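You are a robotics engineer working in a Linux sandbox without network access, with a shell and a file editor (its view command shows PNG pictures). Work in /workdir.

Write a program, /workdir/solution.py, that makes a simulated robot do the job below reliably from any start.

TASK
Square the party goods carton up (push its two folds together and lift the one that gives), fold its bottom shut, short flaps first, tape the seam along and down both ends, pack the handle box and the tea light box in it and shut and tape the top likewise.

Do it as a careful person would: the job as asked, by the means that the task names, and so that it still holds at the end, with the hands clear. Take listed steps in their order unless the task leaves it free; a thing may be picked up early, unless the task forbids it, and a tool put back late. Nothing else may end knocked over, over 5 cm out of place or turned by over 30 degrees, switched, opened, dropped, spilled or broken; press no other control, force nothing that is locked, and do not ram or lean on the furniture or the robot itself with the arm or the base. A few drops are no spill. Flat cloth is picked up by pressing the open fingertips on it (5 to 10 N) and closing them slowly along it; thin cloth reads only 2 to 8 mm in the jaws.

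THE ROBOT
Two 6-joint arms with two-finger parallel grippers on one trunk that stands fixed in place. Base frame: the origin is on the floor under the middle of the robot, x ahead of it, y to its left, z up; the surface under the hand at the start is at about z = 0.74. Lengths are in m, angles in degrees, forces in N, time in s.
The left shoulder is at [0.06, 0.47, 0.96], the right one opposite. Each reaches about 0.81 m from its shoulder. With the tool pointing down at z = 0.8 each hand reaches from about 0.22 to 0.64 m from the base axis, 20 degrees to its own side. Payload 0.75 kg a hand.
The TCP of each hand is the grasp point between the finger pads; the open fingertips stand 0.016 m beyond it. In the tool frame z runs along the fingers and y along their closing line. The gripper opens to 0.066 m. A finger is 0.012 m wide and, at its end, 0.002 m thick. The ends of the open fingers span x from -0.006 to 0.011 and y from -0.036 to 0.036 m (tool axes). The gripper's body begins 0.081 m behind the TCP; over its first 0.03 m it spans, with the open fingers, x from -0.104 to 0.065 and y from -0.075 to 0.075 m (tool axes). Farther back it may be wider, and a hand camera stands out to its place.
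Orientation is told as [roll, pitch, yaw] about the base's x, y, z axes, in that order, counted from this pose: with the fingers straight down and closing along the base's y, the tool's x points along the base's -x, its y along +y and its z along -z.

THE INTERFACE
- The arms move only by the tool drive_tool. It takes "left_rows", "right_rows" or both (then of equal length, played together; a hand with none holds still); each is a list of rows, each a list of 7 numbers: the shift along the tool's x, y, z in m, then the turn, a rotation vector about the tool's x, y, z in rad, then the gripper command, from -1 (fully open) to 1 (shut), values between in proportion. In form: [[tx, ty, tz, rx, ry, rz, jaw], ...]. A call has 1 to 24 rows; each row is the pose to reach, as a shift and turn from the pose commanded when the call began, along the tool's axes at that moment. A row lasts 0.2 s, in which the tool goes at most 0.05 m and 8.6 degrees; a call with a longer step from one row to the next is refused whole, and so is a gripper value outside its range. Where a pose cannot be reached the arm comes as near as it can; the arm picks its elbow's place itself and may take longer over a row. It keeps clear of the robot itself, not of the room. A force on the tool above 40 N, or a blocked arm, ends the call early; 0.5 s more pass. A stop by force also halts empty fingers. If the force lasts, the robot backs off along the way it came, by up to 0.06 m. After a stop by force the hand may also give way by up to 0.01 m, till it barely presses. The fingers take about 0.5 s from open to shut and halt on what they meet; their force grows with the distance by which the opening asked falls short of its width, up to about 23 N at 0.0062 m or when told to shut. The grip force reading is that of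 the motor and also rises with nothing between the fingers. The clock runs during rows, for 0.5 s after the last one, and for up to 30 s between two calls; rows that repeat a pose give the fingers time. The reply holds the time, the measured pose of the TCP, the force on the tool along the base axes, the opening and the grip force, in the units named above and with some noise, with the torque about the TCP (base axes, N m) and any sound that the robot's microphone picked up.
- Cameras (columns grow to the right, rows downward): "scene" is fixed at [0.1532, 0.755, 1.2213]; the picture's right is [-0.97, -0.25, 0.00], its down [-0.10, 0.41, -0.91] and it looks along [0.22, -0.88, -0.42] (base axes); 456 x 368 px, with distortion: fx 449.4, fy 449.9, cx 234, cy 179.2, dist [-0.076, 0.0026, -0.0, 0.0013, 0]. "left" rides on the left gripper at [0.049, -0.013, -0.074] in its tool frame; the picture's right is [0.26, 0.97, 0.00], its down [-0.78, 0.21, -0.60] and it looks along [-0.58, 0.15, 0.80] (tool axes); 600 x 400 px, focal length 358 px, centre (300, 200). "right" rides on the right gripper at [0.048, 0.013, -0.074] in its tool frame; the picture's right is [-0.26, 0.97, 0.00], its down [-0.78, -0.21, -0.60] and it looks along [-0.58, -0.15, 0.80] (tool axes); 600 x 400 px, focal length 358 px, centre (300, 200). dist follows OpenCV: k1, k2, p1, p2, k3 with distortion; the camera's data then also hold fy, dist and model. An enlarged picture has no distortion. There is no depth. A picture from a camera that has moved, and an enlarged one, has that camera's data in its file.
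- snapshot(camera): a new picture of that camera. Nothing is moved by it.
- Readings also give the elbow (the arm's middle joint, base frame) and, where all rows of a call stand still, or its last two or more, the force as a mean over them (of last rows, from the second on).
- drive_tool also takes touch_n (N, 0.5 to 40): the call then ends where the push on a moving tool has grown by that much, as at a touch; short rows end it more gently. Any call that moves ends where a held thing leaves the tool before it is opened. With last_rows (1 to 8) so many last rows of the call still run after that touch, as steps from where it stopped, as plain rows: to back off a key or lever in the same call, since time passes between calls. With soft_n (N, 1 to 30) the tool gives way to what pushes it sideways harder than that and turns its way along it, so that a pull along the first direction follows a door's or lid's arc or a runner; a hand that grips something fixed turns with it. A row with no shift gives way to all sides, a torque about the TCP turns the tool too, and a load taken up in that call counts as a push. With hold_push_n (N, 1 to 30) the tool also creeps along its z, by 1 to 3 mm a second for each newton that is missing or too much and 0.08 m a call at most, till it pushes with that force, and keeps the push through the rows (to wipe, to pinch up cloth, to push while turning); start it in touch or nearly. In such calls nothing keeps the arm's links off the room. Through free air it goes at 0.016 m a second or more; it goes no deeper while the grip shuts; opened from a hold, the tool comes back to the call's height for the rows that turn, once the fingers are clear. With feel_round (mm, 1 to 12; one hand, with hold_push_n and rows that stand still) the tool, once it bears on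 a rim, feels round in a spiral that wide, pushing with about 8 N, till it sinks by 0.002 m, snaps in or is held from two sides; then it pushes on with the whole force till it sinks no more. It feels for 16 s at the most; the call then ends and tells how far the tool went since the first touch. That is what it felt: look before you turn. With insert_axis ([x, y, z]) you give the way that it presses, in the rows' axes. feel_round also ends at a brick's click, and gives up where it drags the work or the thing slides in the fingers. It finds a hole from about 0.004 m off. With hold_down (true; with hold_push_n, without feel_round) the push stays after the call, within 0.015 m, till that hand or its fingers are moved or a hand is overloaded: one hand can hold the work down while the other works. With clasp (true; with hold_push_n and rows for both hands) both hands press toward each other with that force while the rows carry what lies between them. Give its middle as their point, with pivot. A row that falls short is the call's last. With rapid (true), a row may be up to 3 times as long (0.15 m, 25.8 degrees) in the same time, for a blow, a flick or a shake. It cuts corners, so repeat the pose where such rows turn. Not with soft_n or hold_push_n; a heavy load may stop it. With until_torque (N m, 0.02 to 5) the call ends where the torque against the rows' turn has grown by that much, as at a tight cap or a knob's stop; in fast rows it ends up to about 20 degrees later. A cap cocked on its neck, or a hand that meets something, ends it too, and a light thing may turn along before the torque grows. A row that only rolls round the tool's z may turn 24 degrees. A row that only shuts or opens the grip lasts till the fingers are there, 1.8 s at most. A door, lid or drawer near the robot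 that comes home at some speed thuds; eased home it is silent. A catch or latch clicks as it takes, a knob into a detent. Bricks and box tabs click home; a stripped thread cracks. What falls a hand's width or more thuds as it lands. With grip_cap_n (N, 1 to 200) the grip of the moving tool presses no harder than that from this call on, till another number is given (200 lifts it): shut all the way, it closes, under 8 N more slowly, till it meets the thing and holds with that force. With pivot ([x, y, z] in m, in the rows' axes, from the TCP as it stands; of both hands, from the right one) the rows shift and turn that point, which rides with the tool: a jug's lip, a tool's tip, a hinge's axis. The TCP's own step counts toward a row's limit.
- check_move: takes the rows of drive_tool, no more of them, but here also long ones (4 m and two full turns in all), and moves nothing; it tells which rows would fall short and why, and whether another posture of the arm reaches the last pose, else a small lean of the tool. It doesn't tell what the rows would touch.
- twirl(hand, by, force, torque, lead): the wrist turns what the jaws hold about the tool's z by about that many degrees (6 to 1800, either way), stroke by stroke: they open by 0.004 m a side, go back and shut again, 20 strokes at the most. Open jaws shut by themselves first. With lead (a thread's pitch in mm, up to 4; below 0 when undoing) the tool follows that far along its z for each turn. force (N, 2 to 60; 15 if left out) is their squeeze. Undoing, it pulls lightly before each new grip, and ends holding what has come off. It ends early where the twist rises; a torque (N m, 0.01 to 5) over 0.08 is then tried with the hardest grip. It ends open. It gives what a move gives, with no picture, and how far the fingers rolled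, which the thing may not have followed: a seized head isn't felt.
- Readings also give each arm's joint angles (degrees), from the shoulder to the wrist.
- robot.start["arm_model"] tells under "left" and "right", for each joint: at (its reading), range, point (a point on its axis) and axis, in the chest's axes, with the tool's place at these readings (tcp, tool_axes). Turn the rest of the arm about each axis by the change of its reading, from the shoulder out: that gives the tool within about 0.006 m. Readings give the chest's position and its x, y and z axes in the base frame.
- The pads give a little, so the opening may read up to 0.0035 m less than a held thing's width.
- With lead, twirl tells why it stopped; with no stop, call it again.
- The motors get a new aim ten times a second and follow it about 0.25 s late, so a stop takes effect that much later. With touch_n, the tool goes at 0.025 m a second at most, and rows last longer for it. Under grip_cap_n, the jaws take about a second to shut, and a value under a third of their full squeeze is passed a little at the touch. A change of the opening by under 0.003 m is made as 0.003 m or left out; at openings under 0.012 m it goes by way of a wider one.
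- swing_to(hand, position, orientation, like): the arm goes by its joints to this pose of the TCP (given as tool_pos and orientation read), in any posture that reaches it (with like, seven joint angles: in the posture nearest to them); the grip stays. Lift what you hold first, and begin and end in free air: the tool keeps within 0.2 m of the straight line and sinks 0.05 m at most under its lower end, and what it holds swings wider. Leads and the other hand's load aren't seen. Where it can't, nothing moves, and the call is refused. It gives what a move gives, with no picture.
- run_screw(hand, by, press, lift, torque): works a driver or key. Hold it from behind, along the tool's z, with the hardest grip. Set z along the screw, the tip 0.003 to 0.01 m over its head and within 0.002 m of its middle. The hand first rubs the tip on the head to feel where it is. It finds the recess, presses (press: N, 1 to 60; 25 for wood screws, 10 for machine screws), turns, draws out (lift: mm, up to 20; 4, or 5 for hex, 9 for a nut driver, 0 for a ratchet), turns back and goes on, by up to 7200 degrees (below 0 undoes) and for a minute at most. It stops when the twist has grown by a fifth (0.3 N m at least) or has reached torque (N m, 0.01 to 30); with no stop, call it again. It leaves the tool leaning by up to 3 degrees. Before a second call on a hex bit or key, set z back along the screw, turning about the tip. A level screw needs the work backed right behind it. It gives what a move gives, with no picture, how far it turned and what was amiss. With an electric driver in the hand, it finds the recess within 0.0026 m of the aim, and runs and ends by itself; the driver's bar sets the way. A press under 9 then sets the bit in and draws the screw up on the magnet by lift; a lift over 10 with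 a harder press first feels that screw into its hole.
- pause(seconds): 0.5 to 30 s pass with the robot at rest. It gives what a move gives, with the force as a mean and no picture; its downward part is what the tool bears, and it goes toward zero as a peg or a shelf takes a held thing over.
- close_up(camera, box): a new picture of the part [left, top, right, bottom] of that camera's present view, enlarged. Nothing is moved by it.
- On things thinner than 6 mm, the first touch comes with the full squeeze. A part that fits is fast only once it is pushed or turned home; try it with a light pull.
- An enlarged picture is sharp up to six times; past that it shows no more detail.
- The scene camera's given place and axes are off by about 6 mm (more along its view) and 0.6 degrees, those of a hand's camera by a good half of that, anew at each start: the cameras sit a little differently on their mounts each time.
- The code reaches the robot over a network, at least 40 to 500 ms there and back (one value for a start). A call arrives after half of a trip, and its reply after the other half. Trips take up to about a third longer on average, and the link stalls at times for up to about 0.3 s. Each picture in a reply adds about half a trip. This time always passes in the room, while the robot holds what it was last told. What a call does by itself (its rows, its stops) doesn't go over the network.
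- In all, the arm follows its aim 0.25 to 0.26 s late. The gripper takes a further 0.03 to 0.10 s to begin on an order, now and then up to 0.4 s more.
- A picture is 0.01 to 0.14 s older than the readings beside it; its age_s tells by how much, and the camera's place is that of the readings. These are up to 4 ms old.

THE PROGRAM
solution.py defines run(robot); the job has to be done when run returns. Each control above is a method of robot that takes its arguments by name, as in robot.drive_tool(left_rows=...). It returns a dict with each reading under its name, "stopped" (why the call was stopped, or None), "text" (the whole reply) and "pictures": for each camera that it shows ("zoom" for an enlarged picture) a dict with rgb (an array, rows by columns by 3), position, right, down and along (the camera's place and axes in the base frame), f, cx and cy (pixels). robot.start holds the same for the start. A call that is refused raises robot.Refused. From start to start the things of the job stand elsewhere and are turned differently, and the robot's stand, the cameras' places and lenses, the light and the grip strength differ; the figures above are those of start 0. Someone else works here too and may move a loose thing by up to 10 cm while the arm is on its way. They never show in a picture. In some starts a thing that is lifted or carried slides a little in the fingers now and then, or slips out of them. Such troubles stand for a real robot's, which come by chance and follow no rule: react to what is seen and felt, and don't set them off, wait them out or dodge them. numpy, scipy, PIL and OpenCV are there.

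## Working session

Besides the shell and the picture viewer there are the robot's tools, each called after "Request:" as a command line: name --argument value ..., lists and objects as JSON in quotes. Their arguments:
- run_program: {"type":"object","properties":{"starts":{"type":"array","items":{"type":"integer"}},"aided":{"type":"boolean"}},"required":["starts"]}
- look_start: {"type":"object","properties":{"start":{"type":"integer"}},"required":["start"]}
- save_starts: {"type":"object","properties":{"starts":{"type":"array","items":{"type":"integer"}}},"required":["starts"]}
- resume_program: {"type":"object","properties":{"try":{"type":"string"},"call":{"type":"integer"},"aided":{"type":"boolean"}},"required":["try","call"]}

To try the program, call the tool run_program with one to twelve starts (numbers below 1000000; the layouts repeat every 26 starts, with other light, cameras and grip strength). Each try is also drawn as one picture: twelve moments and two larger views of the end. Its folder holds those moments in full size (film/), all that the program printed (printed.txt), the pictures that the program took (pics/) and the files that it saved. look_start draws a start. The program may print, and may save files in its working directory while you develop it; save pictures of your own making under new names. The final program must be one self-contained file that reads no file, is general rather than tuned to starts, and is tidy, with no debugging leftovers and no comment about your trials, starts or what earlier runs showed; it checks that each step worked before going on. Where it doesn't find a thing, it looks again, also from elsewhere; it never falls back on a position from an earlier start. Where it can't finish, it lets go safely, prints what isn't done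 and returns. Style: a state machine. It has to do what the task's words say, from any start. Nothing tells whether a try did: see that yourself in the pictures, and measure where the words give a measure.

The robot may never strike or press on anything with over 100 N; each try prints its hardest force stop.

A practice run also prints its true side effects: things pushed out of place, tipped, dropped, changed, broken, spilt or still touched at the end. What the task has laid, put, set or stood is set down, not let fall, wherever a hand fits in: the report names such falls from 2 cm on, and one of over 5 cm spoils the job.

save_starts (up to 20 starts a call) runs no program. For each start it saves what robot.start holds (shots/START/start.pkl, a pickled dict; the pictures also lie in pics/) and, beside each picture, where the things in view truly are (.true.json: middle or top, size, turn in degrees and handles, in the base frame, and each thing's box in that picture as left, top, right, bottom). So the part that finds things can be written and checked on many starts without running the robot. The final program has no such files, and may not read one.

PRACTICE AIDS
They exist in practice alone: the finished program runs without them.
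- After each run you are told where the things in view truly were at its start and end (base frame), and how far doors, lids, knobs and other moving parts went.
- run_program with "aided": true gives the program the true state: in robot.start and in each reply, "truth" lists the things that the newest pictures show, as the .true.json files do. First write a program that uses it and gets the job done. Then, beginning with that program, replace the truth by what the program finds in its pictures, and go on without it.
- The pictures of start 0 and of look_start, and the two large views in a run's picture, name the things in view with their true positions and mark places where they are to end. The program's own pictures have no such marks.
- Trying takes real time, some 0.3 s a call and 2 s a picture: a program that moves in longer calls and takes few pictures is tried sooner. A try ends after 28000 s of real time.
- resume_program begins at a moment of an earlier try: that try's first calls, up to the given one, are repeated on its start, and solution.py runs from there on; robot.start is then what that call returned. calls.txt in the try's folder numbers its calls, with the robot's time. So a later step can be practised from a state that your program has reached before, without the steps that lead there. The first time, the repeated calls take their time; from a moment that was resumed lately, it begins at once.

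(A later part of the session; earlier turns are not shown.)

```bash
cd /workdir && cat src/z_dev.py && cat /tmp/tl.py && ls runs | tail -12 && ls runs/132_start26 | head -50
```

```text
# ---------------------------------------------------------------------------- DEV ONLY
import pickle, os, traceback
np.set_printoptions(precision=4, suppress=True, linewidth=170)
SEEN = dict(truth={}, fresh=[], pictures={}, fits=[])
mm = lambda v: "(" + " ".join("%.0f" % (x * 1e3) for x in v) + ")"
show = lambda p: "(%.0f %.0f %.1f)" % (p[0] * 1e3, p[1] * 1e3, p[2])


def off(p, t, period=360):
    return "" if t is None else "err(%.0f %.0f %.1f)" % ((p[0] - t[0]) * 1e3, (p[1] - t[1]) * 1e3, wrap(p[2] - t[2], period))


def true_middle():
    t = SEEN["truth"]
    if "carton" not in SEEN["fresh"] or "carton back wall" not in SEEN["fresh"]:
        return Place(*t["carton inside top"]["centre"][:2], t["carton inside top"]["yaw"]) if "carton inside top" in SEEN["fresh"] else None
    c = (vec(*t["carton"]["centre"]) + vec(*t["carton back wall"]["centre"])) / 2
    return Place(c[0], c[1], t["carton"]["yaw"])


def true_roller(hand):
    g = SEEN["truth"]["blue tape gun"]
    h = vec(*g["handles"][0]); d = unit(vec(*g["centre"]) - h)
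    y = -unit(hand.R[:, 1] - d * (hand.R[:, 1] @ d)); a = math.degrees(math.atan2(0.017, 0.0935))
    return h + 0.235 * (d * cosd(a) - y * sind(a)) - 0.0335 * (y * cosd(a) + d * sind(a))


def describe(kind, result, args, arms):
    t = {k: v for k, v in SEEN["truth"].items() if k in SEEN["fresh"]}
    flaps = " ".join("".join(w[0] for w in k.split()[1:]) + "=%.0f" % v["now"] for k, v in sorted(t.items()) if "now" in v and "carton" in k and abs(v["now"]) > 1.5 and ("wall" not in k or "left" in k))
    thing = lambda n, add=0: (*t[n]["centre"][:2], t[n]["yaw"] + add) if n in t else None
    if kind.startswith("gun"):
        g = t.get("blue tape gun")
        return show(result) + off(result, g and (*Place(*g["handles"][0][:2], g["yaw"]).point(0.13, 0.0265)[:2], g["yaw"]))
    if kind == "boxes": return " ".join(n[0] + show(p) + off(p, thing(n), 180) for n, p in result.items())
    if kind == "box_below": return args[0][0] + show(result) + off(result, thing(args[0]), 180)
    if kind == "lying": return show(result[0]) + off(result[0], thing("carton", 180)) + " open %.0f " % result[1] + flaps
    if kind == "standing": return show(result.place) + off(result.place, true_middle(), 180) + " skew %.0f short %s long %s | " % (result.skew, result.short_flaps.round(), result.long_flaps.round()) + flaps
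    if kind == "short_flaps": return show(result[0]) + off(result[0], true_middle(), 180) + " %s | " % result[1] + flaps
    if kind == "roller":
        c, r = args[0], result; tc = true_middle(); hand = arms.pose("right")
        text = show(c) + off(c, tc, 180) + " at " + mm(c.local(r)) + " hand " + mm((r - hand.p) @ hand.R)
        if tc and "blue tape gun" in t: text += " err " + mm(c.local(r) - tc._replace(yaw=c.yaw + wrap(tc.yaw - c.yaw, 180)).local(true_roller(hand)))
        return text
    if kind in ("roller_on_top", "roller_ahead"):
        tc = true_middle()
        return mm(result) + (" true " + mm(tc._replace(yaw=args[0].yaw + wrap(tc.yaw - args[0].yaw, 180)).local(true_roller(arms.pose("right")))[:2]) if tc and "blue tape gun" in t else "")
    return str(result)


def logged(kind):
    plain_method = getattr(Eyes, kind)
    def method(self, *args, **options):
        SEEN.update(fresh=[], pictures={}, fits=[]); mounts = copy.deepcopy(self.mounts); text = "UNSEEN"
        try:
            result = plain_method(self, *args, **options)
            try: text = describe(kind, result, args, self.arms)
            except Exception as e: text = repr(e)
            return result
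        finally:
            print("   [%d] %s %s sup %s" % (self.arms.count, kind, text, " ".join(SEEN["fits"])))
            pickle.dump(dict(kind=kind, call=self.arms.count, pictures=SEEN["pictures"], truth=SEEN["truth"], fresh=SEEN["fresh"], mounts=mounts, astride=self.astride,
                             hands={h: tuple(self.arms.pose(h, self.arms.width(h))) for h in HANDS}, args=[plain(a) for a in args], options=options),
                        open("look_%03d_%s.pkl" % (self.arms.count, kind), "wb"))
    setattr(Eyes, kind, method)
for kind in [k for k in vars(Eyes) if not k.startswith("_") and k not in ("look", "hand_view", "locate", "shut", "fit_lying", "fit_standing")]: logged(kind)
_fit = fit
def fit(model, views, start, slack, **options):
    found = _fit(model, views, start, slack, **options)
    if slack[0] > 1e-5: SEEN["fits"].append("%.2f" % found.support)
    return found


_call = Arms.call
Arms.count = 0
def _counted(self, tool, **arguments):
    self.count += 1
    reply = _call(self, tool, **arguments)
    if tool == "snapshot":
        SEEN["pictures"][arguments["camera"]] = reply["pictures"][arguments["camera"]]
        for thing in reply.get("truth") or []:
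            name = thing["name"].replace("party goods ", "")
            SEEN["truth"][name] = thing; SEEN["fresh"].append(name)
    return reply
Arms.call = _counted
def spy(arms, camera=None):
    if not (camera or DEV.get("spy")): return ""
    t = {x["name"].replace("party goods ", ""): x for x in arms.call("snapshot", camera=camera or DEV["spy"]).get("truth") or []}
    if "carton" not in t or "carton back wall" not in t: return str([(k, v["now"]) for k, v in t.items() if "wall" in k])
    c = (vec(*t["carton"]["centre"]) + vec(*t["carton back wall"]["centre"])) / 2
    return "C %s %s %s lw %s" % (np.round(c * 1e3).astype(int), t["carton"]["yaw"], t["carton"].get("tilt"), [t.get("carton " + k, {}).get("now") for k in ("left wall", "left bottom flap", "right bottom flap", "left top flap")])
_drive = Arms.drive
def _traced(self, rows, options):
    try:
        _drive(self, rows, options)
    finally:
        where = [f for f in traceback.extract_stack() if f.filename.endswith("solution.py") and f.name not in ("run", "drive", "move", "_traced", "both", "swing", "settle", "grip", "go", "_go", "press")][-1]
        f = lambda v, k=1: "(" + " ".join("%.0f" % (x * k) for x in v) + ")"
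        heard = " ".join(line[6:] for line in self.readings["text"].splitlines() if line.startswith("heard"))
        with open("trace.txt", "a") as out:
            print("[%d] %s:%d" % (self.count, where.name, where.lineno), *["%s %s d%s F%s w%.0f" % (h[0], f(self.tip(h), 1e3), f(self.tip(h) - rows[h][-1].p - rows[h][-1].R @ TIP, 1e3), f(self.readings[h + "_wrist_force"]), self.width(h) * 1e3) for h in rows], self.readings["stopped"] or "", heard, spy(self), file=out)
Arms.drive = _traced
_plain_go = Taping.go
def _go(self, along, z, lean):
    torque = _plain_go(self, along, z, lean); arms = self.arms; hand = arms.pose("right"); carton = self.carton
    heard = " ".join(line[6:] for line in arms.readings["text"].splitlines() if line.startswith("heard")); true = ""
    if DEV.get("roller"):
        SEEN["fresh"] = []; arms.call("snapshot", camera="right"); arms.call("snapshot", camera=DEV["roller"])
        if true_middle(): SEEN["middle"] = true_middle()._replace(yaw=carton.yaw + wrap(true_middle().yaw - carton.yaw, 180))
        carton = SEEN.get("middle", carton)
        g = SEEN["truth"]["blue tape gun"]; d = carton.local(vec(*g["handles"][0])) - carton.local(true_roller(hand))
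        true = "true" + "*" * ("middle" in SEEN) + mm(carton.local(true_roller(hand) - TOP[self.end] * UP)) + " lean %.0f" % math.degrees(math.atan2(d[0], d[2])) + " C" + show(carton) + " F" + mm(arms.force("right") @ rot_z(carton.yaw) / 1e3)
    print("[%d]" % arms.count, mm((along, z, lean / 1e3)), "side %.0f" % (self.trim[1] * 1e3), "read", mm(self.read()), "est", mm(self.where()), true, "T%.2f" % torque, "w%.1f" % (arms.width("right") * 1e3), heard, file=open("tape.txt", "a"))
    return torque
Taping.go = _go


def plain(v):
    if isinstance(v, (Place, Pose, Grasp)): return ("@", type(v).__name__, tuple(v))
    if isinstance(v, Taping): return ("#", data(v))
    if type(v) is dict: return {k: plain(x) for k, x in v.items()}
    if type(v) is tuple: return tuple(plain(x) for x in v)
    return v


def unplain(v, job=None):
    if isinstance(v, tuple) and v and isinstance(v[0], str) and v[0] == "@": return globals()[v[1]](*v[2])
    if isinstance(v, tuple) and v and isinstance(v[0], str) and v[0] == "#":
        t = Taping(job.arms, job.eyes, None, None, None); vars(t).update(unplain(v[1])); return t
    if type(v) is dict: return {k: unplain(x, job) for k, x in v.items()}
    if type(v) is tuple: return tuple(unplain(x, job) for x in v)
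    return v


def data(o):
    return {k: plain(v) for k, v in vars(o).items() if k not in ("robot", "readings", "arms", "eyes", "work", "box_work", "gun_work")}


_init = Trouble.__init__
def _where(self, *args):
    _init(self, *args)
    if not isinstance(self, Unseen): print("   !!", args, [(f.name, f.lineno) for f in traceback.extract_stack() if f.filename.endswith("solution.py") and not f.name.startswith("_") and f.name not in ("run", "step", "move", "both")])
Trouble.__init__ = _where
_print = print
def print(*args, **options):
    """Everything goes to log.txt; the reply gets only states and troubles."""
    if "file" in options: return _print(*args, **options)
    with open("log.txt", "a") as out: _print(*args, file=out)
    if DEV.get("loud") or not str(args[0]).startswith((" ", "==", "span", "flap", "gave", "park", "pack lag")): _print(*args)


def run(robot):
    job = Job(robot)
    parts = dict(job=job, arms=job.arms, eyes=job.eyes, gun=job.gun_work, box=job.box_work)
    if DEV.get("resume"):
        import glob
        saved = pickle.load(open(glob.glob("/workdir/runs/%s*/at_%03d_*.pkl" % DEV["resume"])[0], "rb"))
        for k, o in parts.items(): vars(o).update(unplain(saved.get(k, {}), job))
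        vars(job).pop("creasings", None); job.state = DEV.get("state", saved["state"]); vars(job).pop("to_pack", None); job.done |= set(DEV.get("done", ()))
        if job.taping: job.rips[job.taping.end] = job.taping.rips
        for k in ("short", "long"):
            for e in RIM:
                if job.bends[e, k]: job.bends[e, dict(short=SHORT_FLAPS, long=LONG_FLAPS)[k].wall] = 4
        job.arms.call("pause", seconds=0.5)
    if DEV.get("exp"):
        return experiment(job)
    count = troubles = 0
    while job.state and count < DEV.get("states", 150):
        count += 1
        print("== [%d] %s %s t=%.0f" % (job.arms.count, job.end, job.state, job.arms.readings["time_s"]))
        pickle.dump(dict(state=job.state, **{k: data(o) for k, o in parts.items()}), open("at_%03d_%s.pkl" % (job.arms.count, job.state), "wb"))
        if job.state == DEV.get("until") and count > 1: break
        if job.state == "recover":
            for h in HANDS: print("  ", h, job.arms.pose(h).p, job.arms.readings[h + "_joint angles"], job.arms.readings[h + "_wrist_force"], job.arms.width(h))
            troubles += 1
            if troubles > DEV.get("troubles", 2): break
        job.step()
    print("END", job.end, job.state, [step for step in STEPS if step not in job.done])
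import sys,re,glob
d=glob.glob('/workdir/runs/'+sys.argv[1]+'*')[0]
a,b=(int(x) for x in sys.argv[2:4]) if len(sys.argv)>2 else (0,99999)
rows=[]
looks={}
band=''
for l in open(d+'/log.txt'):
    if l.strip().startswith('band'): band=l.split()[1]
    m=re.match(r'\s+\[(\d+)\] (roller\w*) (.*?) sup(.*)',l)
    if m:
        if m[2]=='roller': rows.append((int(m[1]),'  LINE '+m[3][m[3].find(' at'):]+m[4]))
        else: looks[int(m[1])]=' | '+m[2][7]+m[3].replace(' true ',' t')+(' b'+band if m[2][7]=='a' else '')
    m=re.match(r'== \[(\d+)\] (.*)',l)
    if m: rows.append((int(m[1])+.5,'== '+m[2]))
for l in open(d+'/tape.txt'):
    n=int(l[1:l.index(']')]); t=re.sub(r'est \((-?\d+) (-?\d+)\) ',r'y\2',l.strip()).replace('side ','s').replace('read ','r').replace('  ',' ')
    rows.append((n,t+looks.pop(n+1,'')))
rows+=[(n,'  '+t) for n,t in looks.items()]
for n,t in sorted(rows):
    if a<=n<=b: print(t)
126_start48
127_start33
128_start47
129_start47
130_start47
131_start47
132_start26
132_start27
132_start29
132_start39
132_start47
132_start48
at_000_survey.pkl
at_003_make_room.pkl
at_023_make_room.pkl
at_050_make_room.pkl
at_054_place_blank.pkl
at_064_place_blank.pkl
at_074_place_blank.pkl
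at_078_square_up.pkl
at_1009_take_gun.pkl
at_101_stand_up.pkl
at_1025_tape_far_end.pkl
at_1066_recover.pkl
at_1073_return_gun.pkl
at_1081_check_gun_home.pkl
at_1084_check_tape.pkl
at_1088_turn_for_taping.pkl
at_1092_fold_long_flaps.pkl
at_1107_take_gun.pkl
at_1123_tape_far_end.pkl
at_115_check_standing.pkl
at_1161_recover.pkl
at_1168_return_gun.pkl
at_1170_recover.pkl
at_119_break_short_flaps.pkl
at_138_break_short_flaps.pkl
at_142_crease_short_flaps.pkl
at_152_check_short_flaps.pkl
at_156_turn_for_taping.pkl
at_170_turn_for_taping.pkl
at_189_turn_for_taping.pkl
at_193_fold_long_flaps.pkl
at_206_take_gun.pkl
at_226_tape_far_end.pkl
at_261_tape_seam.pkl
at_283_tape_near_end.pkl
at_431_recover.pkl
at_438_return_gun.pkl
at_446_check_gun_home.pkl
at_449_check_tape.pkl
at_456_turn_over.pkl
at_473_turn_back.pkl
at_485_turn_back.pkl
at_498_turn_back.pkl
at_502_pack.pkl
at_535_check_packed.pkl
at_538_pack.pkl
at_574_check_packed.pkl
at_577_break_short_flaps.pkl
at_597_break_short_flaps.pkl
at_601_crease_short_flaps.pkl
```

```bash
cd /workdir && python3 /tmp/tl.py 132_start48 | cut -c1-150 | sed -n '/tape_far_end/,/return_gun/p' | head -150
```

```text
== bottom tape_far_end t=479
  LINE  at (-164 -2 973) hand (86 33 212) 0.59 0.90
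[226] (-166 25 11) s-1 r(-165 2 22) y2 T-0.02 w21.8
[227] (-156 -54 3) s-1 r(-155 2 -54) y2 T-0.27 w21.8 | a(-155 4) b1.49
[229] (-102 -54 -5) s-19 r(-121 -5 -56) y-2 T0.91 w21.9 | a(-136 -4) b1.52
[231] (-101 -38 -3) s-16 r(-119 -2 -52) y-2 T0.41 w21.9 | a(-136 -3) b1.49
[233] (-95 -38 -3) s-13 r(-115 1 -53) y0 T0.47 w22.1 | a(-136 -1) b1.50
[235] (-89 -38 -3) s-12 r(-110 2 -53) y0 T0.49 w22.3 | a(-136 0) b1.50
[237] (-83 -38 -3) s-12 r(-106 3 -53) y1 T0.52 w22.6 rip | a(-136 0) b1.49
[239] (-78 -22 0) s-12 r(-104 4 -35) y2 T0.76 w22.8 rip | a(-136 -2) b1.43
[241] (-76 -9 3) s-11 r(-104 6 -21) y-0 T0.83 w22.8 | a(-136 -1) b1.47
[243] (-74 1 6) s-10 r(-105 8 -10) y1 T0.90 w22.8 rip
[244] (-74 8 8) s-10 r(-100 4 1) y-3 T0.79 w22.8 rip
[245] (-74 15 9) s-10 r(-86 -4 8) y-11 T0.52 w22.8
[246] (-74 22 10) s-10 r(-77 -10 13) y-17 T-0.11 w21.8
[247] (-103 18 12) s-6 r(-101 -8 13) y-14 T-0.29 w21.8 rip | a(-101 -9) b1.41
[249] (-103 20 17) s-6 r(-105 -5 13) y-6 T-0.31 w21.8
[250] (-103 18 17) s3 r(-105 3 13) y1 T-0.06 w21.8
[251] (-91 4 17) s3 r(-105 5 12) y4 T0.44 w21.8
[252] (-75 -11 17) s3 r(-90 4 4) y2 T0.55 w22.6 | a(-90 -0) b1.13
[254] (-58 -13 18) s3 r(-87 7 3) y3 T1.37 w22.8 | a(-87 1) b1.22
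[256] (-41 -7 19) s3 r(-59 3 3) y-3 T0.98 w22.8 rip | a(-59 -4) b1.23
== bottom tape_seam t=527
   | o(-83 7) t(-86 3)
[261] (-24 -7 23) s5 r(-40 5 3) y11 T0.80 w22.8 rip | o(-68 12) t(-70 8)
[263] (-74 20 17) s5 r(-73 9 15) y16 T-0.06 w21.8
[264] (-74 18 17) s-7 r(-75 -3 15) y5 T-0.18 w21.8
[265] (-62 4 17) s-7 r(-73 -7 14) y-0 T0.41 w21.8 rip
[266] (-46 -4 19) s-7 r(-60 -7 7) y0 T0.61 w22.3 | o(-81 5) t(-85 -1)
[268] (-29 -7 22) s-10 r(-48 -8 4) y4 T0.83 w22.8 | o(-75 3)
[270] (-12 -10 27) s-11 r(-29 -12 2) y-1 T0.96 w22.8 rip | o(-58 -0) t(-59 -7)
[272] (5 -14 31) s-11 r(-11 -13 0) y-1 T1.05 w22.8 rip | o(-39 -3) t(-40 -7)
[274] (22 -17 36) s-10 r(6 -12 -1) y-2 T0.98 w22.8 rip | o(-21 -3) t(-23 -6)
[276] (39 -21 40) s-8 r(22 -10 -3) y-1 T1.17 w22.8 rip | o(-4 -2) t(-5 -7)
[278] (56 -25 45) s-8 r(39 -10 -5) y-1 T1.36 w22.8 rip | o(14 -2) t(11 -5)
[280] (73 -29 50) s-7 r(55 -8 -6) y-0 T1.76 w22.8 rip | o(30 -0) t(28 -8)
[288] (90 -32 54) s-7 r(69 -7 -8) y1 T1.99 w23.0 rip
[289] (107 -34 57) s-7 r(86 -8 -9) y0 T2.18 w23.0
[290] (124 -34 57) s-7 r(104 -9 -10) y-1 T2.10 w23.0 rip
[291] (141 -34 57) s-7 r(120 -9 -10) y-2 T2.28 w23.0 rip
== bottom tape_near_end t=589
[292] (149 -34 57) s-6 r(128 -9 -10) y-1 T2.30 w23.0 rip
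[293] (157 -34 57) s-6 r(136 -9 -10) y-1 T2.30 w23.0
[294] (165 -34 57) s-6 r(163 -2 -38) y6 T-0.27 w22.3
[295] (165 30 57) s-6 r(164 -3 14) y5 T-0.67 w22.3
[296] (153 30 57) s-3 r(154 0 18) y8 T-0.46 w22.3
[297] (146 30 57) s-3 r(147 1 17) y9 T-0.45 w22.3
[298] (139 30 57) s-3 r(140 1 18) y9 T-0.45 w22.3
[299] (132 30 57) s-3 r(136 0 19) y8 T-0.45 w22.3
[300] (125 30 57) s-3 r(134 -1 20) y6 T-0.63 w22.3
[301] (118 30 57) s-3 r(134 -4 20) y4 T-0.66 w22.4
[302] (108 30 57) s-3 r(132 -8 22) y0 T-0.72 w22.6
[303] (106 18 57) s-3 r(133 -12 19) y-4 T-0.23 w22.4
[304] (107 6 57) s-3 r(133 -13 12) y-6 T-0.03 w21.9
[305] (107 -6 57) s-3 r(135 -16 5) y-8 T0.18 w21.8
[306] (109 -18 57) s-3 r(139 -17 -3) y-9 T0.54 w21.8
[307] (113 -30 57) s-3 r(140 -17 -13) y-9 T0.82 w22.3
[308] (114 -42 57) s-3 r(140 -17 -19) y-9 T1.49 w22.8
[309] (165 -42 57) s-3 r(160 -0 -48) y8 T-0.51 w22.3
[310] (165 30 57) s-3 r(163 -0 13) y8 T-0.67 w22.3
[311] (153 30 57) s8 r(152 10 20) y18 T-0.31 w22.3
[312] (146 30 57) s8 r(146 10 20) y18 T-0.33 w22.3
[313] (139 30 57) s8 r(139 11 19) y19 T-0.32 w22.3
[314] (132 30 57) s8 r(133 11 19) y19 T-0.38 w22.3
[315] (125 30 57) s8 r(126 11 19) y19 T-0.41 w22.3
[316] (118 30 57) s8 r(119 12 19) y20 T-0.45 w22.3
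[317] (111 30 57) s8 r(118 10 19) y18 T-0.53 w22.3
[318] (104 30 57) s8 r(117 8 20) y16 T-0.66 w22.4
[319] (97 30 57) s8 r(116 6 21) y14 T-0.76 w22.4
[320] (90 30 57) s8 r(114 3 22) y11 T-0.69 w22.6
[321] (88 18 57) s8 r(116 -2 21) y5 T-0.28 w22.4
[322] (90 6 57) s8 r(121 -5 13) y3 T-0.11 w22.1
[323] (95 -6 57) s8 r(124 -6 5) y2 T0.13 w21.8
[324] (98 -18 57) s8 r(128 -6 -3) y2 T0.61 w21.8
[325] (102 -30 57) s8 r(131 -7 -14) y1 T0.81 w22.4
[326] (105 -42 57) s8 r(132 -8 -19) y0 T1.59 w22.8
[327] (165 -42 57) s8 r(160 11 -48) y19 T-0.49 w22.3
[328] (165 30 57) s8 r(163 12 14) y20 T-0.64 w22.3
[329] (153 30 57) s-15 r(152 -8 22) y-0 T-0.50 w22.3
[330] (146 30 57) s-15 r(147 -11 19) y-3 T-0.47 w22.3
[331] (139 30 57) s-15 r(141 -11 16) y-3 T-0.46 w22.3
[332] (132 30 57) s-15 r(134 -11 16) y-3 T-0.47 w22.3
[333] (125 30 57) s-15 r(126 -11 17) y-3 T-0.45 w22.3
[334] (118 30 57) s-15 r(120 -12 16) y-4 T-0.48 w22.3
[335] (111 30 57) s-15 r(113 -11 17) y-3 T-0.50 w22.3
[336] (104 30 57) s-15 r(112 -14 16) y-6 T-0.57 w22.3
[337] (97 30 57) s-15 r(111 -15 18) y-7 T-0.68 w22.3
[338] (90 30 57) s-15 r(88 -12 22) y-4 T-0.08 w22.3
[339] (83 30 57) s-15 r(83 -13 22) y-5 T-0.09 w22.1
[340] (76 30 57) s-15 r(76 -12 22) y-4 T-0.10 w22.1
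[341] (165 18 57) s-15 r(162 -12 12) y-4 T-0.45 w22.1 snap
[342] (153 18 57) s-14 r(152 -11 6) y-3 T-0.27 w22.1
[343] (146 18 57) s-14 r(146 -10 6) y-2 T-0.30 w22.1
[344] (139 18 57) s-14 r(139 -10 6) y-2 T-0.29 w22.1
[345] (132 18 57) s-14 r(132 -9 5) y-2 T-0.36 w22.1
[346] (125 18 57) s-14 r(126 -10 5) y-2 T-0.39 w22.1
[347] (118 18 57) s-14 r(120 -10 5) y-2 T-0.52 w22.1
[348] (111 18 57) s-14 r(119 -12 4) y-4 T-0.67 w22.3
[349] (104 18 57) s-14 r(115 -12 2) y-4 T-0.80 w22.8
[350] (97 18 57) s-14 r(115 -13 1) y-6 T-1.07 w22.8 rip
[351] (89 18 57) s-14 r(114 -15 -0) y-7 T-1.25 w22.8
[352] (88 6 57) s-14 r(114 -17 -9) y-9 T-1.26 w22.8 rip
[353] (88 -6 57) s-14 r(114 -17 -19) y-9 T-1.27 w22.8
[354] (88 -18 57) s-14 r(114 -17 -29) y-10 T-1.25 w22.8 rip
[355] (88 -30 57) s-14 r(114 -17 -40) y-10 T-1.33 w22.8
[356] (88 -42 57) s-14 r(114 -18 -52) y-10 T-1.27 w22.8
[357] (88 -54 57) s-14 r(114 -17 -64) y-9 T-1.35 w22.8
[358] (165 -54 57) s-14 r(160 -10 -61) y-2 T-0.48 w22.8
[359] (190 70 46) s-14 r(192 -13 57) y-5 T-0.44 w22.8 snap
== bottom return_gun t=708
== top tape_far_end t=1304
  LINE  at (-165 -6 889) hand (75 30 215) 0.38 0.84
  LINE  at (-156 0 896) hand (76 35 212) 0.42 0.85
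[633] (-166 25 11) s-6 r(-162 -0 18) y-0 T-0.06 w21.8
[634] (-156 -54 3) s-6 r(-153 -0 -56) y-0 T-0.23 w21.8 | a(-153 -3) b1.54
[636] (-102 -54 -5) s-16 r(-118 2 -58) y-1 T0.99 w22.1 | a(-136 -3) b1.56
[638] (-102 -38 -3) s-14 r(-117 5 -59) y1 T0.60 w22.1 | a(-136 -1) b1.57
[640] (-98 -22 0) s-13 r(-113 6 -42) y-0 T0.46 w22.3 | a(-136 -1) b1.43
[642] (-92 -22 0) s-12 r(-109 8 -42) y1 T0.53 w22.4 rip | a(-136 -0) b1.42
[644] (-87 -22 0) s-12 r(-106 9 -41) y1 T0.58 w22.8 | a(-136 -0) b1.42
[646] (-82 -9 3) s-12 r(-105 10 -27) y1 T0.74 w22.8 rip | a(-136 -1) b1.44
[648] (-80 1 6) s-11 r(-105 13 -14) y1 T0.79 w22.8 rip
[649] (-80 8 8) s-11 r(-105 11 -8) y-0 T0.98 w22.8
[650] (-80 15 9) s-11 r(-95 4 4) y-8 T0.54 w22.8 rip
[651] (-80 22 10) s-11 r(-80 -7 10) y-18 T-0.06 w22.3
[652] (-103 18 12) s-3 r(-97 -7 11) y-18 T-0.29 w21.8 | a(-97 -12) b1.39
[654] (-103 20 17) s-3 r(-102 -2 10) y-8 T-0.19 w21.8
[655] (-103 18 17) s9 r(-102 9 11) y3 T0.03 w21.8
[656] (-91 4 17) s9 r(-100 9 10) y3 T0.41 w21.8
[657] (-75 -11 17) s9 r(-84 6 2) y1 T0.59 w22.4 | a(-84 0) b1.09
[659] (-58 -12 18) s9 r(-77 10 0) y4 T1.05 w22.8 | a(-77 2) b1.17
[661] (-41 -8 19) s8 r(-61 8 0) y1 T1.09 w22.8 rip | a(-61 2) b1.18
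== top tape_seam t=1354
   | o(-89 5)
[666] (-24 -7 23) s7 r(-38 7 -1) y4 T0.93 w22.8 rip | o(-68 5) t(-69 0)
[668] (-7 -11 28) s5 r(-19 4 -3) y2 T0.86 w22.8 rip | o(-51 2) t(-50 -2)
[670] (10 -15 33) s4 r(-1 3 -5) y1 T0.65 w22.8 rip | o(-31 2) t(-30 -1)
[672] (27 -19 37) s3 r(14 2 -8) y1 T0.81 w22.8 rip | o(-13 1)
[674] (44 -22 42) s2 r(31 2 -10) y2 T1.07 w22.8 rip | o(3 2)
[676] (61 -26 46) s1 r(46 2 -12) y1 T1.31 w22.8 rip | o(20 1)
[678] (78 -30 51) s0 r(61 3 -14) y3 T1.53 w22.8 | o(35 3)
[684] (95 -33 56) s-1 r(78 2 -16) y2 T1.80 w23.0 rip
[685] (112 -34 57) s-2 r(96 -1 -17) y-2 T1.68 w23.0 rip
[686] (129 -34 57) s-1 r(113 -0 -17) y-1 T1.70 w23.0 rip
== top tape_near_end t=1401
[687] (137 -34 57) s-0 r(120 -0 -17) y-1 T1.78 w23.0
[688] (145 -34 57) s-0 r(129 -1 -17) y-2 T1.78 w23.0 rip
[689] (153 -34 57) s-0 r(137 -1 -17) y-2 T1.75 w23.0
[690] (161 -34 57) s-0 r(161 6 -39) y5 T-0.24 w22.3
[691] (161 30 57) s-0 r(160 8 10) y7 T-0.70 w22.3
```

```bash
cd /workdir && for d in runs/132_* runs/126_*; do echo $d $(stat -c '%y' $d/at_000_survey.pkl | cut -c12-19) $(stat -c '%y' $d/log.txt | cut -c12-19) $(grep -c . $d/calls.txt) $(tail -1 $d/calls.txt | cut -c1-60); done; nproc; cat src/c_hands.py | sed -n '/def shut_long_flaps/,$p'
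```

```text
runs/132_start26 18:11:17 18:48:06 1170 1170 1809.1 s drive_tool
runs/132_start27 18:11:16 18:25:11 494 494 763.6 s snapshot
runs/132_start29 18:11:37 18:23:31 395 395 707.3 s snapshot
runs/132_start39 18:11:39 18:35:14 751 751 1319.2 s snapshot
runs/132_start47 18:11:18 18:29:33 547 547 1056.8 s drive_tool
runs/132_start48 18:11:18 18:38:07 740 740 1519.3 s snapshot
runs/126_start26 17:18:16 17:47:17 901 901 1474.0 s snapshot
runs/126_start29 17:18:02 17:19:41 90 90 151.9 s snapshot
runs/126_start33 17:18:01 17:45:00 812 812 1330.7 s snapshot
runs/126_start39 17:18:02 17:30:03 455 455 771.4 s snapshot
runs/126_start47 17:18:18 17:21:56 200 200 364.1 s drive_tool
runs/126_start48 17:18:03 17:35:42 472 472 1017.8 s snapshot
2
    def shut_long_flaps(self, carton, rim):
        """Folds both long flaps down and leaves the left hand astride the seam, holding them."""
        arms = self.arms

        def fingers(hand, angle, radius=0.058, tilt=45, rise=0.0):
            outward, sideways = -90 * SIDE[hand], 0.03 * (hand == "right")
            point = flap_point(carton, outward, 0.085, rim + BOARD, angle, radius, sideways) + rise * UP
            return tip_at(point, leaning(carton.yaw + outward, tilt), OPEN)

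        arms.swing(**{hand: fingers(hand, -10, 0.07, 55, 0.05) for hand in HANDS})
        arms.both(lambda hand: fingers(hand, -5, 0.066, 55))
        arms.both(lambda hand: [fingers(hand, 30, 0.064, 50), fingers(hand, 50, 0.062)]
                  + [fingers(hand, angle) for angle in (62, 74, 85)] + [pushing(hand, fingers(hand, 90), -14 * UP)],
                  step=0.012)
        arms.move(left=[fingers("left", angle) for angle in (75, 55, 35)] + [fingers("left", 20, tilt=52, rise=0.04)],
                  step=0.02)
        self.hold_seam(carton, rim + BOARD)
        arms.move(right=[fingers("right", 90, rise=0.02), fingers("right", 30, 0.08, rise=0.02),
                         fingers("right", -45, 0.09, rise=0.06)], step=0.02)

    def hold_seam(self, carton, top):
        """Brings the left hand down astride the near end of the seam, taking the left flap along."""
        arms = self.arms

        def astride(across, height):
            return leant_in(carton.point(0.078, across, top + height), carton.yaw - 22, 30, 0)

        arms.swing(left=astride(-0.05, 0.10))
        arms.move(left=astride(-0.04, 0.06))
        trim = arms.settle(axes=(1, 1, 0), left=astride(-0.04, 0.06))["left"]
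        arms.move(left=[shifted(astride(*stage), trim) for stage in ((-0.02, 0.04), (-0.008, 0.025), (0, 0.008))],
                  step=0.012)
        arms.move(left=pushing("left", shifted(astride(0, 0), trim), -17 * UP), step=0.01)

    def lift_left(self):
        """Takes the left hand off the carton's top and to the side."""
        lifted = drawn_in("left", shifted(self.arms.pose("left", OPEN), 0.025 * UP))
        self.arms.move(left=[lifted, shifted(lifted, vec(0.02, 0.2, 0.04))], step=0.025)

    def watch_from_left(self, carton, top):
        """Turns the left hand's camera on the carton's top from the side, clear of the gun's way."""
        sight, camera = unit(vec(-0.34, 0.12, 0.93)), vec(0.049, -0.013, -0.074)
        axes = leaning(86, 60, 180)
        self.arms.swing(left=Pose(carton.point(-0.015, 0, top) - axes @ (0.37 * sight + camera), axes, OPEN))

    def steady(self, carton, top):
        """Presses on the left flap from the side, clear of the seam, so that the carton does not slide."""
        arms = self.arms

        def fingers(across, height):
            return leant_in(carton.point(0, across, top + height), carton.yaw - 90, 30, 180)

        arms.swing(left=fingers(-0.2, 0.06))
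        arms.move(left=fingers(-0.056, 0.015), step=0.025)
        trim = arms.settle(axes=(1, 1, 0), left=fingers(-0.056, 0.015))["left"]
        arms.move(left=pushing("left", shifted(fingers(-0.066, 0), trim), -18 * UP), step=0.01)
```

```bash
cd /workdir && for s in 29 47; do echo "--- $s"; grep -v "^ \(  \[\|  band\)" runs/132_start$s/log.txt | cut -c1-220 | grep -v "^span\|^flap\|^gave\|^band" | tail -75 | grep -v "^==" ; done
```

```text
--- 29
      sunk [np.float32(2.05), np.float32(1.4)]
      seam 4 0.0 0.05
   !! ('a long flap has escaped the hand',) [('fold_long_flaps', 1952)]
fold_long_flaps: a long flap has escaped the hand
   left [ 0.2857 -0.1202  0.9668] [75.3, 43.6, 0.0, 46.1, -21.8, 67.3, 44.5] [0.4, -0.7, 27.7] 0.0653
   right [ 0.2551 -0.4411  1.2305] [-7.4, -23.1, 0.0, 80.0, 18.3, 121.4, -77.5] [0.0, -0.5, -3.4] 0.066
      seam 0 0.3 0.18
      seam 0 -0.3 0.25
      seam 0 -1.2 0.24
      band 1.51
      band 1.54
      band 1.48
      band 1.38
      band 1.37
      band 1.42
      band 1.13
      band 1.22
      band 1.21
      seam -3 0.3 0.13
      seam -4 0.3 0.13
      seam -4 0.3 0.13
      seam -3 0.3 0.13
      seam -2 0.3 0.15
      seam -2 -0.3 0.16
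      seam -2 -0.3 0.18
   !! ('stopped in row 21 (right hand): the held thing left the tool',) [('return_gun', 1995), ('carry_back', 1522), ('swing', 337), ('drive', 315)]
return_gun: stopped in row 21 (right hand): the held thing left the tool
   left [0.3904 0.1366 1.02  ] [33.4, 13.9, 0.0, 84.8, 30.3, 73.0, 104.2] [-1.1, 0.2, -0.7] 0.0657
   right [ 0.3106 -0.4997  1.1372] [-7.9, -24.5, 0.0, 99.7, 1.5, 95.4, 172.2] [-0.5, -0.7, -1.2] 0.0
check_gun_home: the tape gun is not seen
   left [0.3028 0.2983 1.1939] [25.8, -13.7, 0.0, 80.2, 14.6, 103.7, -49.1] [2.3, -1.4, 1.2] 0.0657
   right [ 0.3698 -0.5238  1.0514] [-6.0, -16.5, 0.0, 110.2, -6.3, 74.1, 24.8] [7.0, -0.5, 4.1] 0.066
check_gun_home: the tape gun is not seen
   left [0.3019 0.2988 1.1948] [25.8, -13.9, 0.0, 80.3, 14.6, 103.8, -49.2] [1.7, -1.3, 0.9] 0.0657
   right [ 0.3677 -0.5216  1.0513] [-5.8, -17.0, 0.0, 110.6, -6.1, 74.0, 25.1] [6.2, -1.0, 2.1] 0.066
check_gun_home: the tape gun is not seen
   left [0.3015 0.2991 1.1953] [25.7, -14.0, 0.0, 80.3, 14.6, 103.8, -49.2] [0.7, -0.3, 0.6] 0.0657
   right [ 0.3711 -0.5224  1.0516] [-5.7, -16.3, 0.0, 109.9, -6.3, 74.2, 25.1] [7.1, -0.9, 2.5] 0.066
check_gun_home: the tape gun is not seen
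   left [0.3013 0.2994 1.1956] [25.7, -14.1, 0.0, 80.3, 14.6, 103.8, -49.2] [-0.1, -0.3, -0.1] 0.0657
   right [ 0.3693 -0.5214  1.0518] [-5.5, -16.5, 0.0, 110.1, -6.4, 74.4, 25.5] [5.9, 0.2, 2.4] 0.066
END bottom recover ['tape the bottom', 'pack the handle box', 'pack the tea light box', 'fold the top shut', 'tape the top', 'put the tape gun back']
--- 47
      seam 0 1.2 0.05
   !! ('a long flap has escaped the hand',) [('fold_long_flaps', 1952)]
fold_long_flaps: a long flap has escaped the hand
   left [ 0.2755 -0.1218  0.9679] [76.2, 43.4, 0.0, 46.2, -21.5, 67.8, 46.9] [-1.0, -2.8, 28.8] 0.0651
   right [ 0.2551 -0.4339  1.2277] [-4.6, -23.0, 0.0, 80.6, 17.5, 120.9, -75.4] [-0.2, 1.4, -4.4] 0.0659
      seam -8 3.3 0.08
      seam -8 2.4 0.07
      seam -8 3.3 0.08
      band 1.50
      band 1.48
      band 1.42
      band 1.38
      band 1.33
      band 1.26
      band 1.41
      band 1.46
      band 1.38
      band 1.32
      band 1.35
      seam -2 -0.9 0.17
      seam -2 -0.9 0.19
      seam 0 -0.9 0.18
      seam -0 -0.6 0.19
      seam 0 -0.6 0.18
      seam 0 0.0 0.18
      seam 1 -0.6 0.18
      seam 0 -0.9 0.18
      seam 0 -0.6 0.19
   !! ('stopped in row 7 (left hand): the force on the tool passed its limit at 40 N (the readings are from after the stop)',) [('tape_seam', 1983), ('steady', 1264), ('drive', 315)]
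tape_seam: stopped in row 7 (left hand): the force on the tool passed its limit at 40 N (the readings are from after the stop)
   left [ 0.3717 -0.0877  0.975 ] [54.2, 45.6, 0.0, 41.4, 23.1, 69.5, 134.7] [0.0, 1.0, 2.0] 0.0659
   right [ 0.1413 -0.098   1.1094] [103.4, -3.8, 0.0, 102.0, -56.5, 83.7, 18.8] [-0.9, 2.6, 1.5] 0.0226
rips {'far': 4, 'top': 9}
      seam -18 4.5 0.09
      seam -15 4.8 0.23
      seam -15 5.1 0.16
      seam -15 3.9 0.22
      band 1.41
      band 1.35
      band 1.33
      band 1.44
      band 1.44
      band 1.45
      band 1.30
      band 1.25
      band 1.23
      band 1.33
      seam -2 0.0 0.20
      seam -3 0.3 0.19
      seam -0 1.8 0.19
      seam -1 1.5 0.19
      seam -1 0.0 0.19
      seam -1 0.0 0.21
   !! ('stopped in row 7 (left hand): the force on the tool passed its limit at 40 N (the readings are from after the stop)',) [('tape_seam', 1983), ('steady', 1264), ('drive', 315)]
tape_seam: stopped in row 7 (left hand): the force on the tool passed its limit at 40 N (the readings are from after the stop)
   left [ 0.3542 -0.0938  0.9748] [56.0, 44.0, 0.0, 44.4, 22.7, 67.6, 135.1] [0.5, -0.2, 3.6] 0.0659
   right [ 0.1398 -0.1185  1.1124] [104.3, -10.4, 0.0, 108.2, -56.4, 80.1, 19.1] [-0.1, -0.5, -0.4] 0.0226
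END bottom recover ['tape the bottom', 'pack the handle box', 'pack the tea light box', 'fold the top shut', 'tape the top', 'put the tape gun back']
```

```bash
cd /workdir && python3 /tmp/tl.py 132_start29 | cut -c1-130 | tail -62; tail -22 runs/132_start29/trace.txt | cut -c1-200 | head -12; ls runs/132_start29/film
```

```text
  LINE  at (-171 -20 965) hand (69 26 225) 0.66 0.88
  LINE  at (-160 -3 976) hand (68 26 224) 0.58 0.93
[271] (-166 25 11) s-0 r(-163 3 19) y3 T-0.20 w21.8
[272] (-156 -54 3) s-0 r(-156 5 -57) y5 T-0.07 w21.8 | a(-156 2) b1.51
[274] (-102 -54 -5) s-16 r(-121 3 -73) y0 T0.58 w22.8 | a(-136 -6) b1.54
[276] (-97 -38 -3) s-11 r(-120 6 -57) y-3 T0.68 w22.8 rip | a(-136 -3) b1.48
[278] (-94 -22 0) s-9 r(-119 7 -39) y-1 T0.82 w22.8 rip | a(-136 -1) b1.38
[280] (-92 -9 3) s-8 r(-117 10 -29) y2 T1.01 w22.8 | a(-136 1) b1.37
[282] (-93 1 6) s-8 r(-117 9 -16) y-1 T0.65 w22.8 rip
[283] (-93 8 8) s-8 r(-116 7 -9) y-2 T0.75 w22.8
[284] (-93 15 9) s-8 r(-113 4 1) y-5 T0.64 w22.8 rip
[285] (-93 22 10) s-8 r(-96 -6 9) y-15 T-0.08 w22.4
[286] (-105 18 12) s-3 r(-105 -4 10) y-13 T-0.32 w21.8 | a(-105 -8) b1.42
[288] (-105 20 17) s-3 r(-108 -3 10) y-7 T-0.21 w21.8
[289] (-105 18 17) s5 r(-107 3 10) y-1 T0.03 w21.8
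[290] (-93 4 17) s5 r(-103 4 8) y0 T0.38 w21.8
[291] (-77 -11 17) s5 r(-88 2 1) y-2 T0.63 w22.8 | a(-88 -4) b1.13
[293] (-60 -12 18) s7 r(-82 6 0) y0 T1.38 w22.8 | a(-82 -0) b1.22
[295] (-43 -6 19) s7 r(-62 9 -0) y3 T1.02 w22.8 rip | a(-62 1) b1.21
== bottom tape_seam t=528
   | o(-76 6) t(-78 8)
[300] (-26 -7 23) s7 r(-46 10 -2) y9 T1.05 w22.8 | o(-61 8) t(-62 9)
[302] (-9 -11 27) s3 r(-29 5 -4) y2 T1.18 w22.8 rip | o(-43 2) t(-44 2)
[304] (8 -14 32) s2 r(-10 1 -5) y-2 T1.19 w22.8 rip | o(-23 -4)
[306] (25 -18 37) s4 r(10 2 -7) y-3 T1.03 w22.8 rip | o(-2 -4)
[308] (42 -22 41) s6 r(26 4 -8) y-2 T1.27 w22.8 rip | o(18 -3)
[310] (59 -25 46) s7 r(41 5 -9) y-2 T1.59 w22.8 rip | o(35 -3)
[316] (76 -29 50) s9 r(57 7 -11) y-0 T1.84 w23.1 rip
[317] (93 -33 55) s9 r(73 10 -14) y3 T2.01 w23.8 rip
[318] (110 -34 57) s7 r(90 8 -17) y1 T2.20 w24.8 rip
[319] (127 -34 57) s7 r(108 7 -17) y-1 T2.17 w24.8
== bottom tape_near_end t=565
[320] (135 -34 57) s7 r(116 7 -17) y-0 T2.09 w24.8 rip
[321] (143 -34 57) s7 r(125 6 -17) y-1 T2.12 w24.8
[322] (151 -34 57) s7 r(149 13 -42) y6 T-0.36 w22.8
[323] (151 30 57) s7 r(150 14 13) y6 T-0.66 w22.8
[324] (139 30 57) s9 r(140 15 15) y8 T-0.43 w22.8
[325] (132 30 57) s9 r(133 16 15) y8 T-0.46 w22.8
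[326] (125 30 57) s9 r(126 15 16) y7 T-0.46 w22.8
[327] (118 30 57) s9 r(120 14 15) y7 T-0.48 w22.8
[328] (111 30 57) s9 r(115 12 14) y5 T-0.62 w22.8
[329] (104 30 57) s9 r(115 10 13) y3 T-0.87 w22.8 rip
[330] (97 30 57) s9 r(114 7 10) y-0 T-1.17 w22.8
[331] (88 30 57) s9 r(114 6 8) y-2 T-1.48 w22.8
[332] (88 18 57) s9 r(114 5 -2) y-2 T-1.52 w22.8
[333] (88 6 57) s9 r(113 5 -10) y-2 T-1.47 w22.8 rip
[334] (87 -6 57) s9 r(113 5 -20) y-2 T-1.35 w22.8
[335] (87 -18 57) s9 r(112 4 -31) y-3 T-1.38 w22.8 rip
[336] (86 -30 57) s9 r(112 3 -43) y-4 T-1.47 w22.8
[337] (86 -42 57) s9 r(112 3 -54) y-4 T-1.37 w22.8
[338] (151 -42 57) s9 r(146 13 -50) y5 T-0.48 w22.8
[339] (190 70 46) s9 r(192 11 61) y4 T-0.61 w22.8 snap
== bottom return_gun t=600
== bottom recover t=615
== bottom check_gun_home t=629
== bottom recover t=642
== bottom check_gun_home t=650
== bottom recover t=664
== bottom check_gun_home t=672
== bottom recover t=686
== bottom check_gun_home t=693
== bottom recover t=707
[342] carry_back:1521 r (339 -355 1184) d(2 1 -12) F(-3 0 -10) w22   
[343] carry_back:1522 r (332 -430 1149) d(-0 1 -2) F(0 0 -1) w22   
[344] carry_back:1522 r (316 -500 1122) d(0 0 -3) F(-0 -1 -1) w0 stopped in row 21 (right hand): the held thing left the tool; the commanded pose is now the measured one  thud 
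[345] retreat:366 l (392 144 1025) d(-1 -2 -17) F(-2 0 -5) w66   
[346] retreat:366 l (392 143 1056) d(0 -1 -11) F(-8 5 -5) w66   
[347] retreat:367 l (345 234 1138) d(6 -6 -11) F(6 -4 2) w66 r (320 -372 1161) d(-2 -2 -1) F(-4 -1 -4) w66   
[348] retreat:367 l (305 293 1176) d(5 -5 -8) F(6 -3 6) w66 r (299 -300 1184) d(-2 -2 0) F(-4 -3 -6) w66   
[351] see:1791 r (414 -370 1069) d(-3 2 -2) F(-0 1 3) w66   
[354] see:1791 r (522 -244 998) d(-0 4 -7) F(-13 -9 -4) w66   
[357] see:1791 r (371 -524 1035) d(1 -1 -7) F(7 -0 4) w66   
[360] retreat:367 l (303 297 1178) d(2 -1 -6) F(3 -1 0) w66 r (301 -301 1179) d(0 -3 -5) F(-4 -2 -6) w66   
[363] see:1791 r (415 -370 1070) d(-1 2 -1) F(-1 0 3) w66   
00_0s.png
01_62s.png
02_104s.png
03_189s.png
04_253s.png
05_362s.png
06_414s.png
07_528s.png
08_635s.png
09_678s.png
10_699s.png
11_707s.png
```

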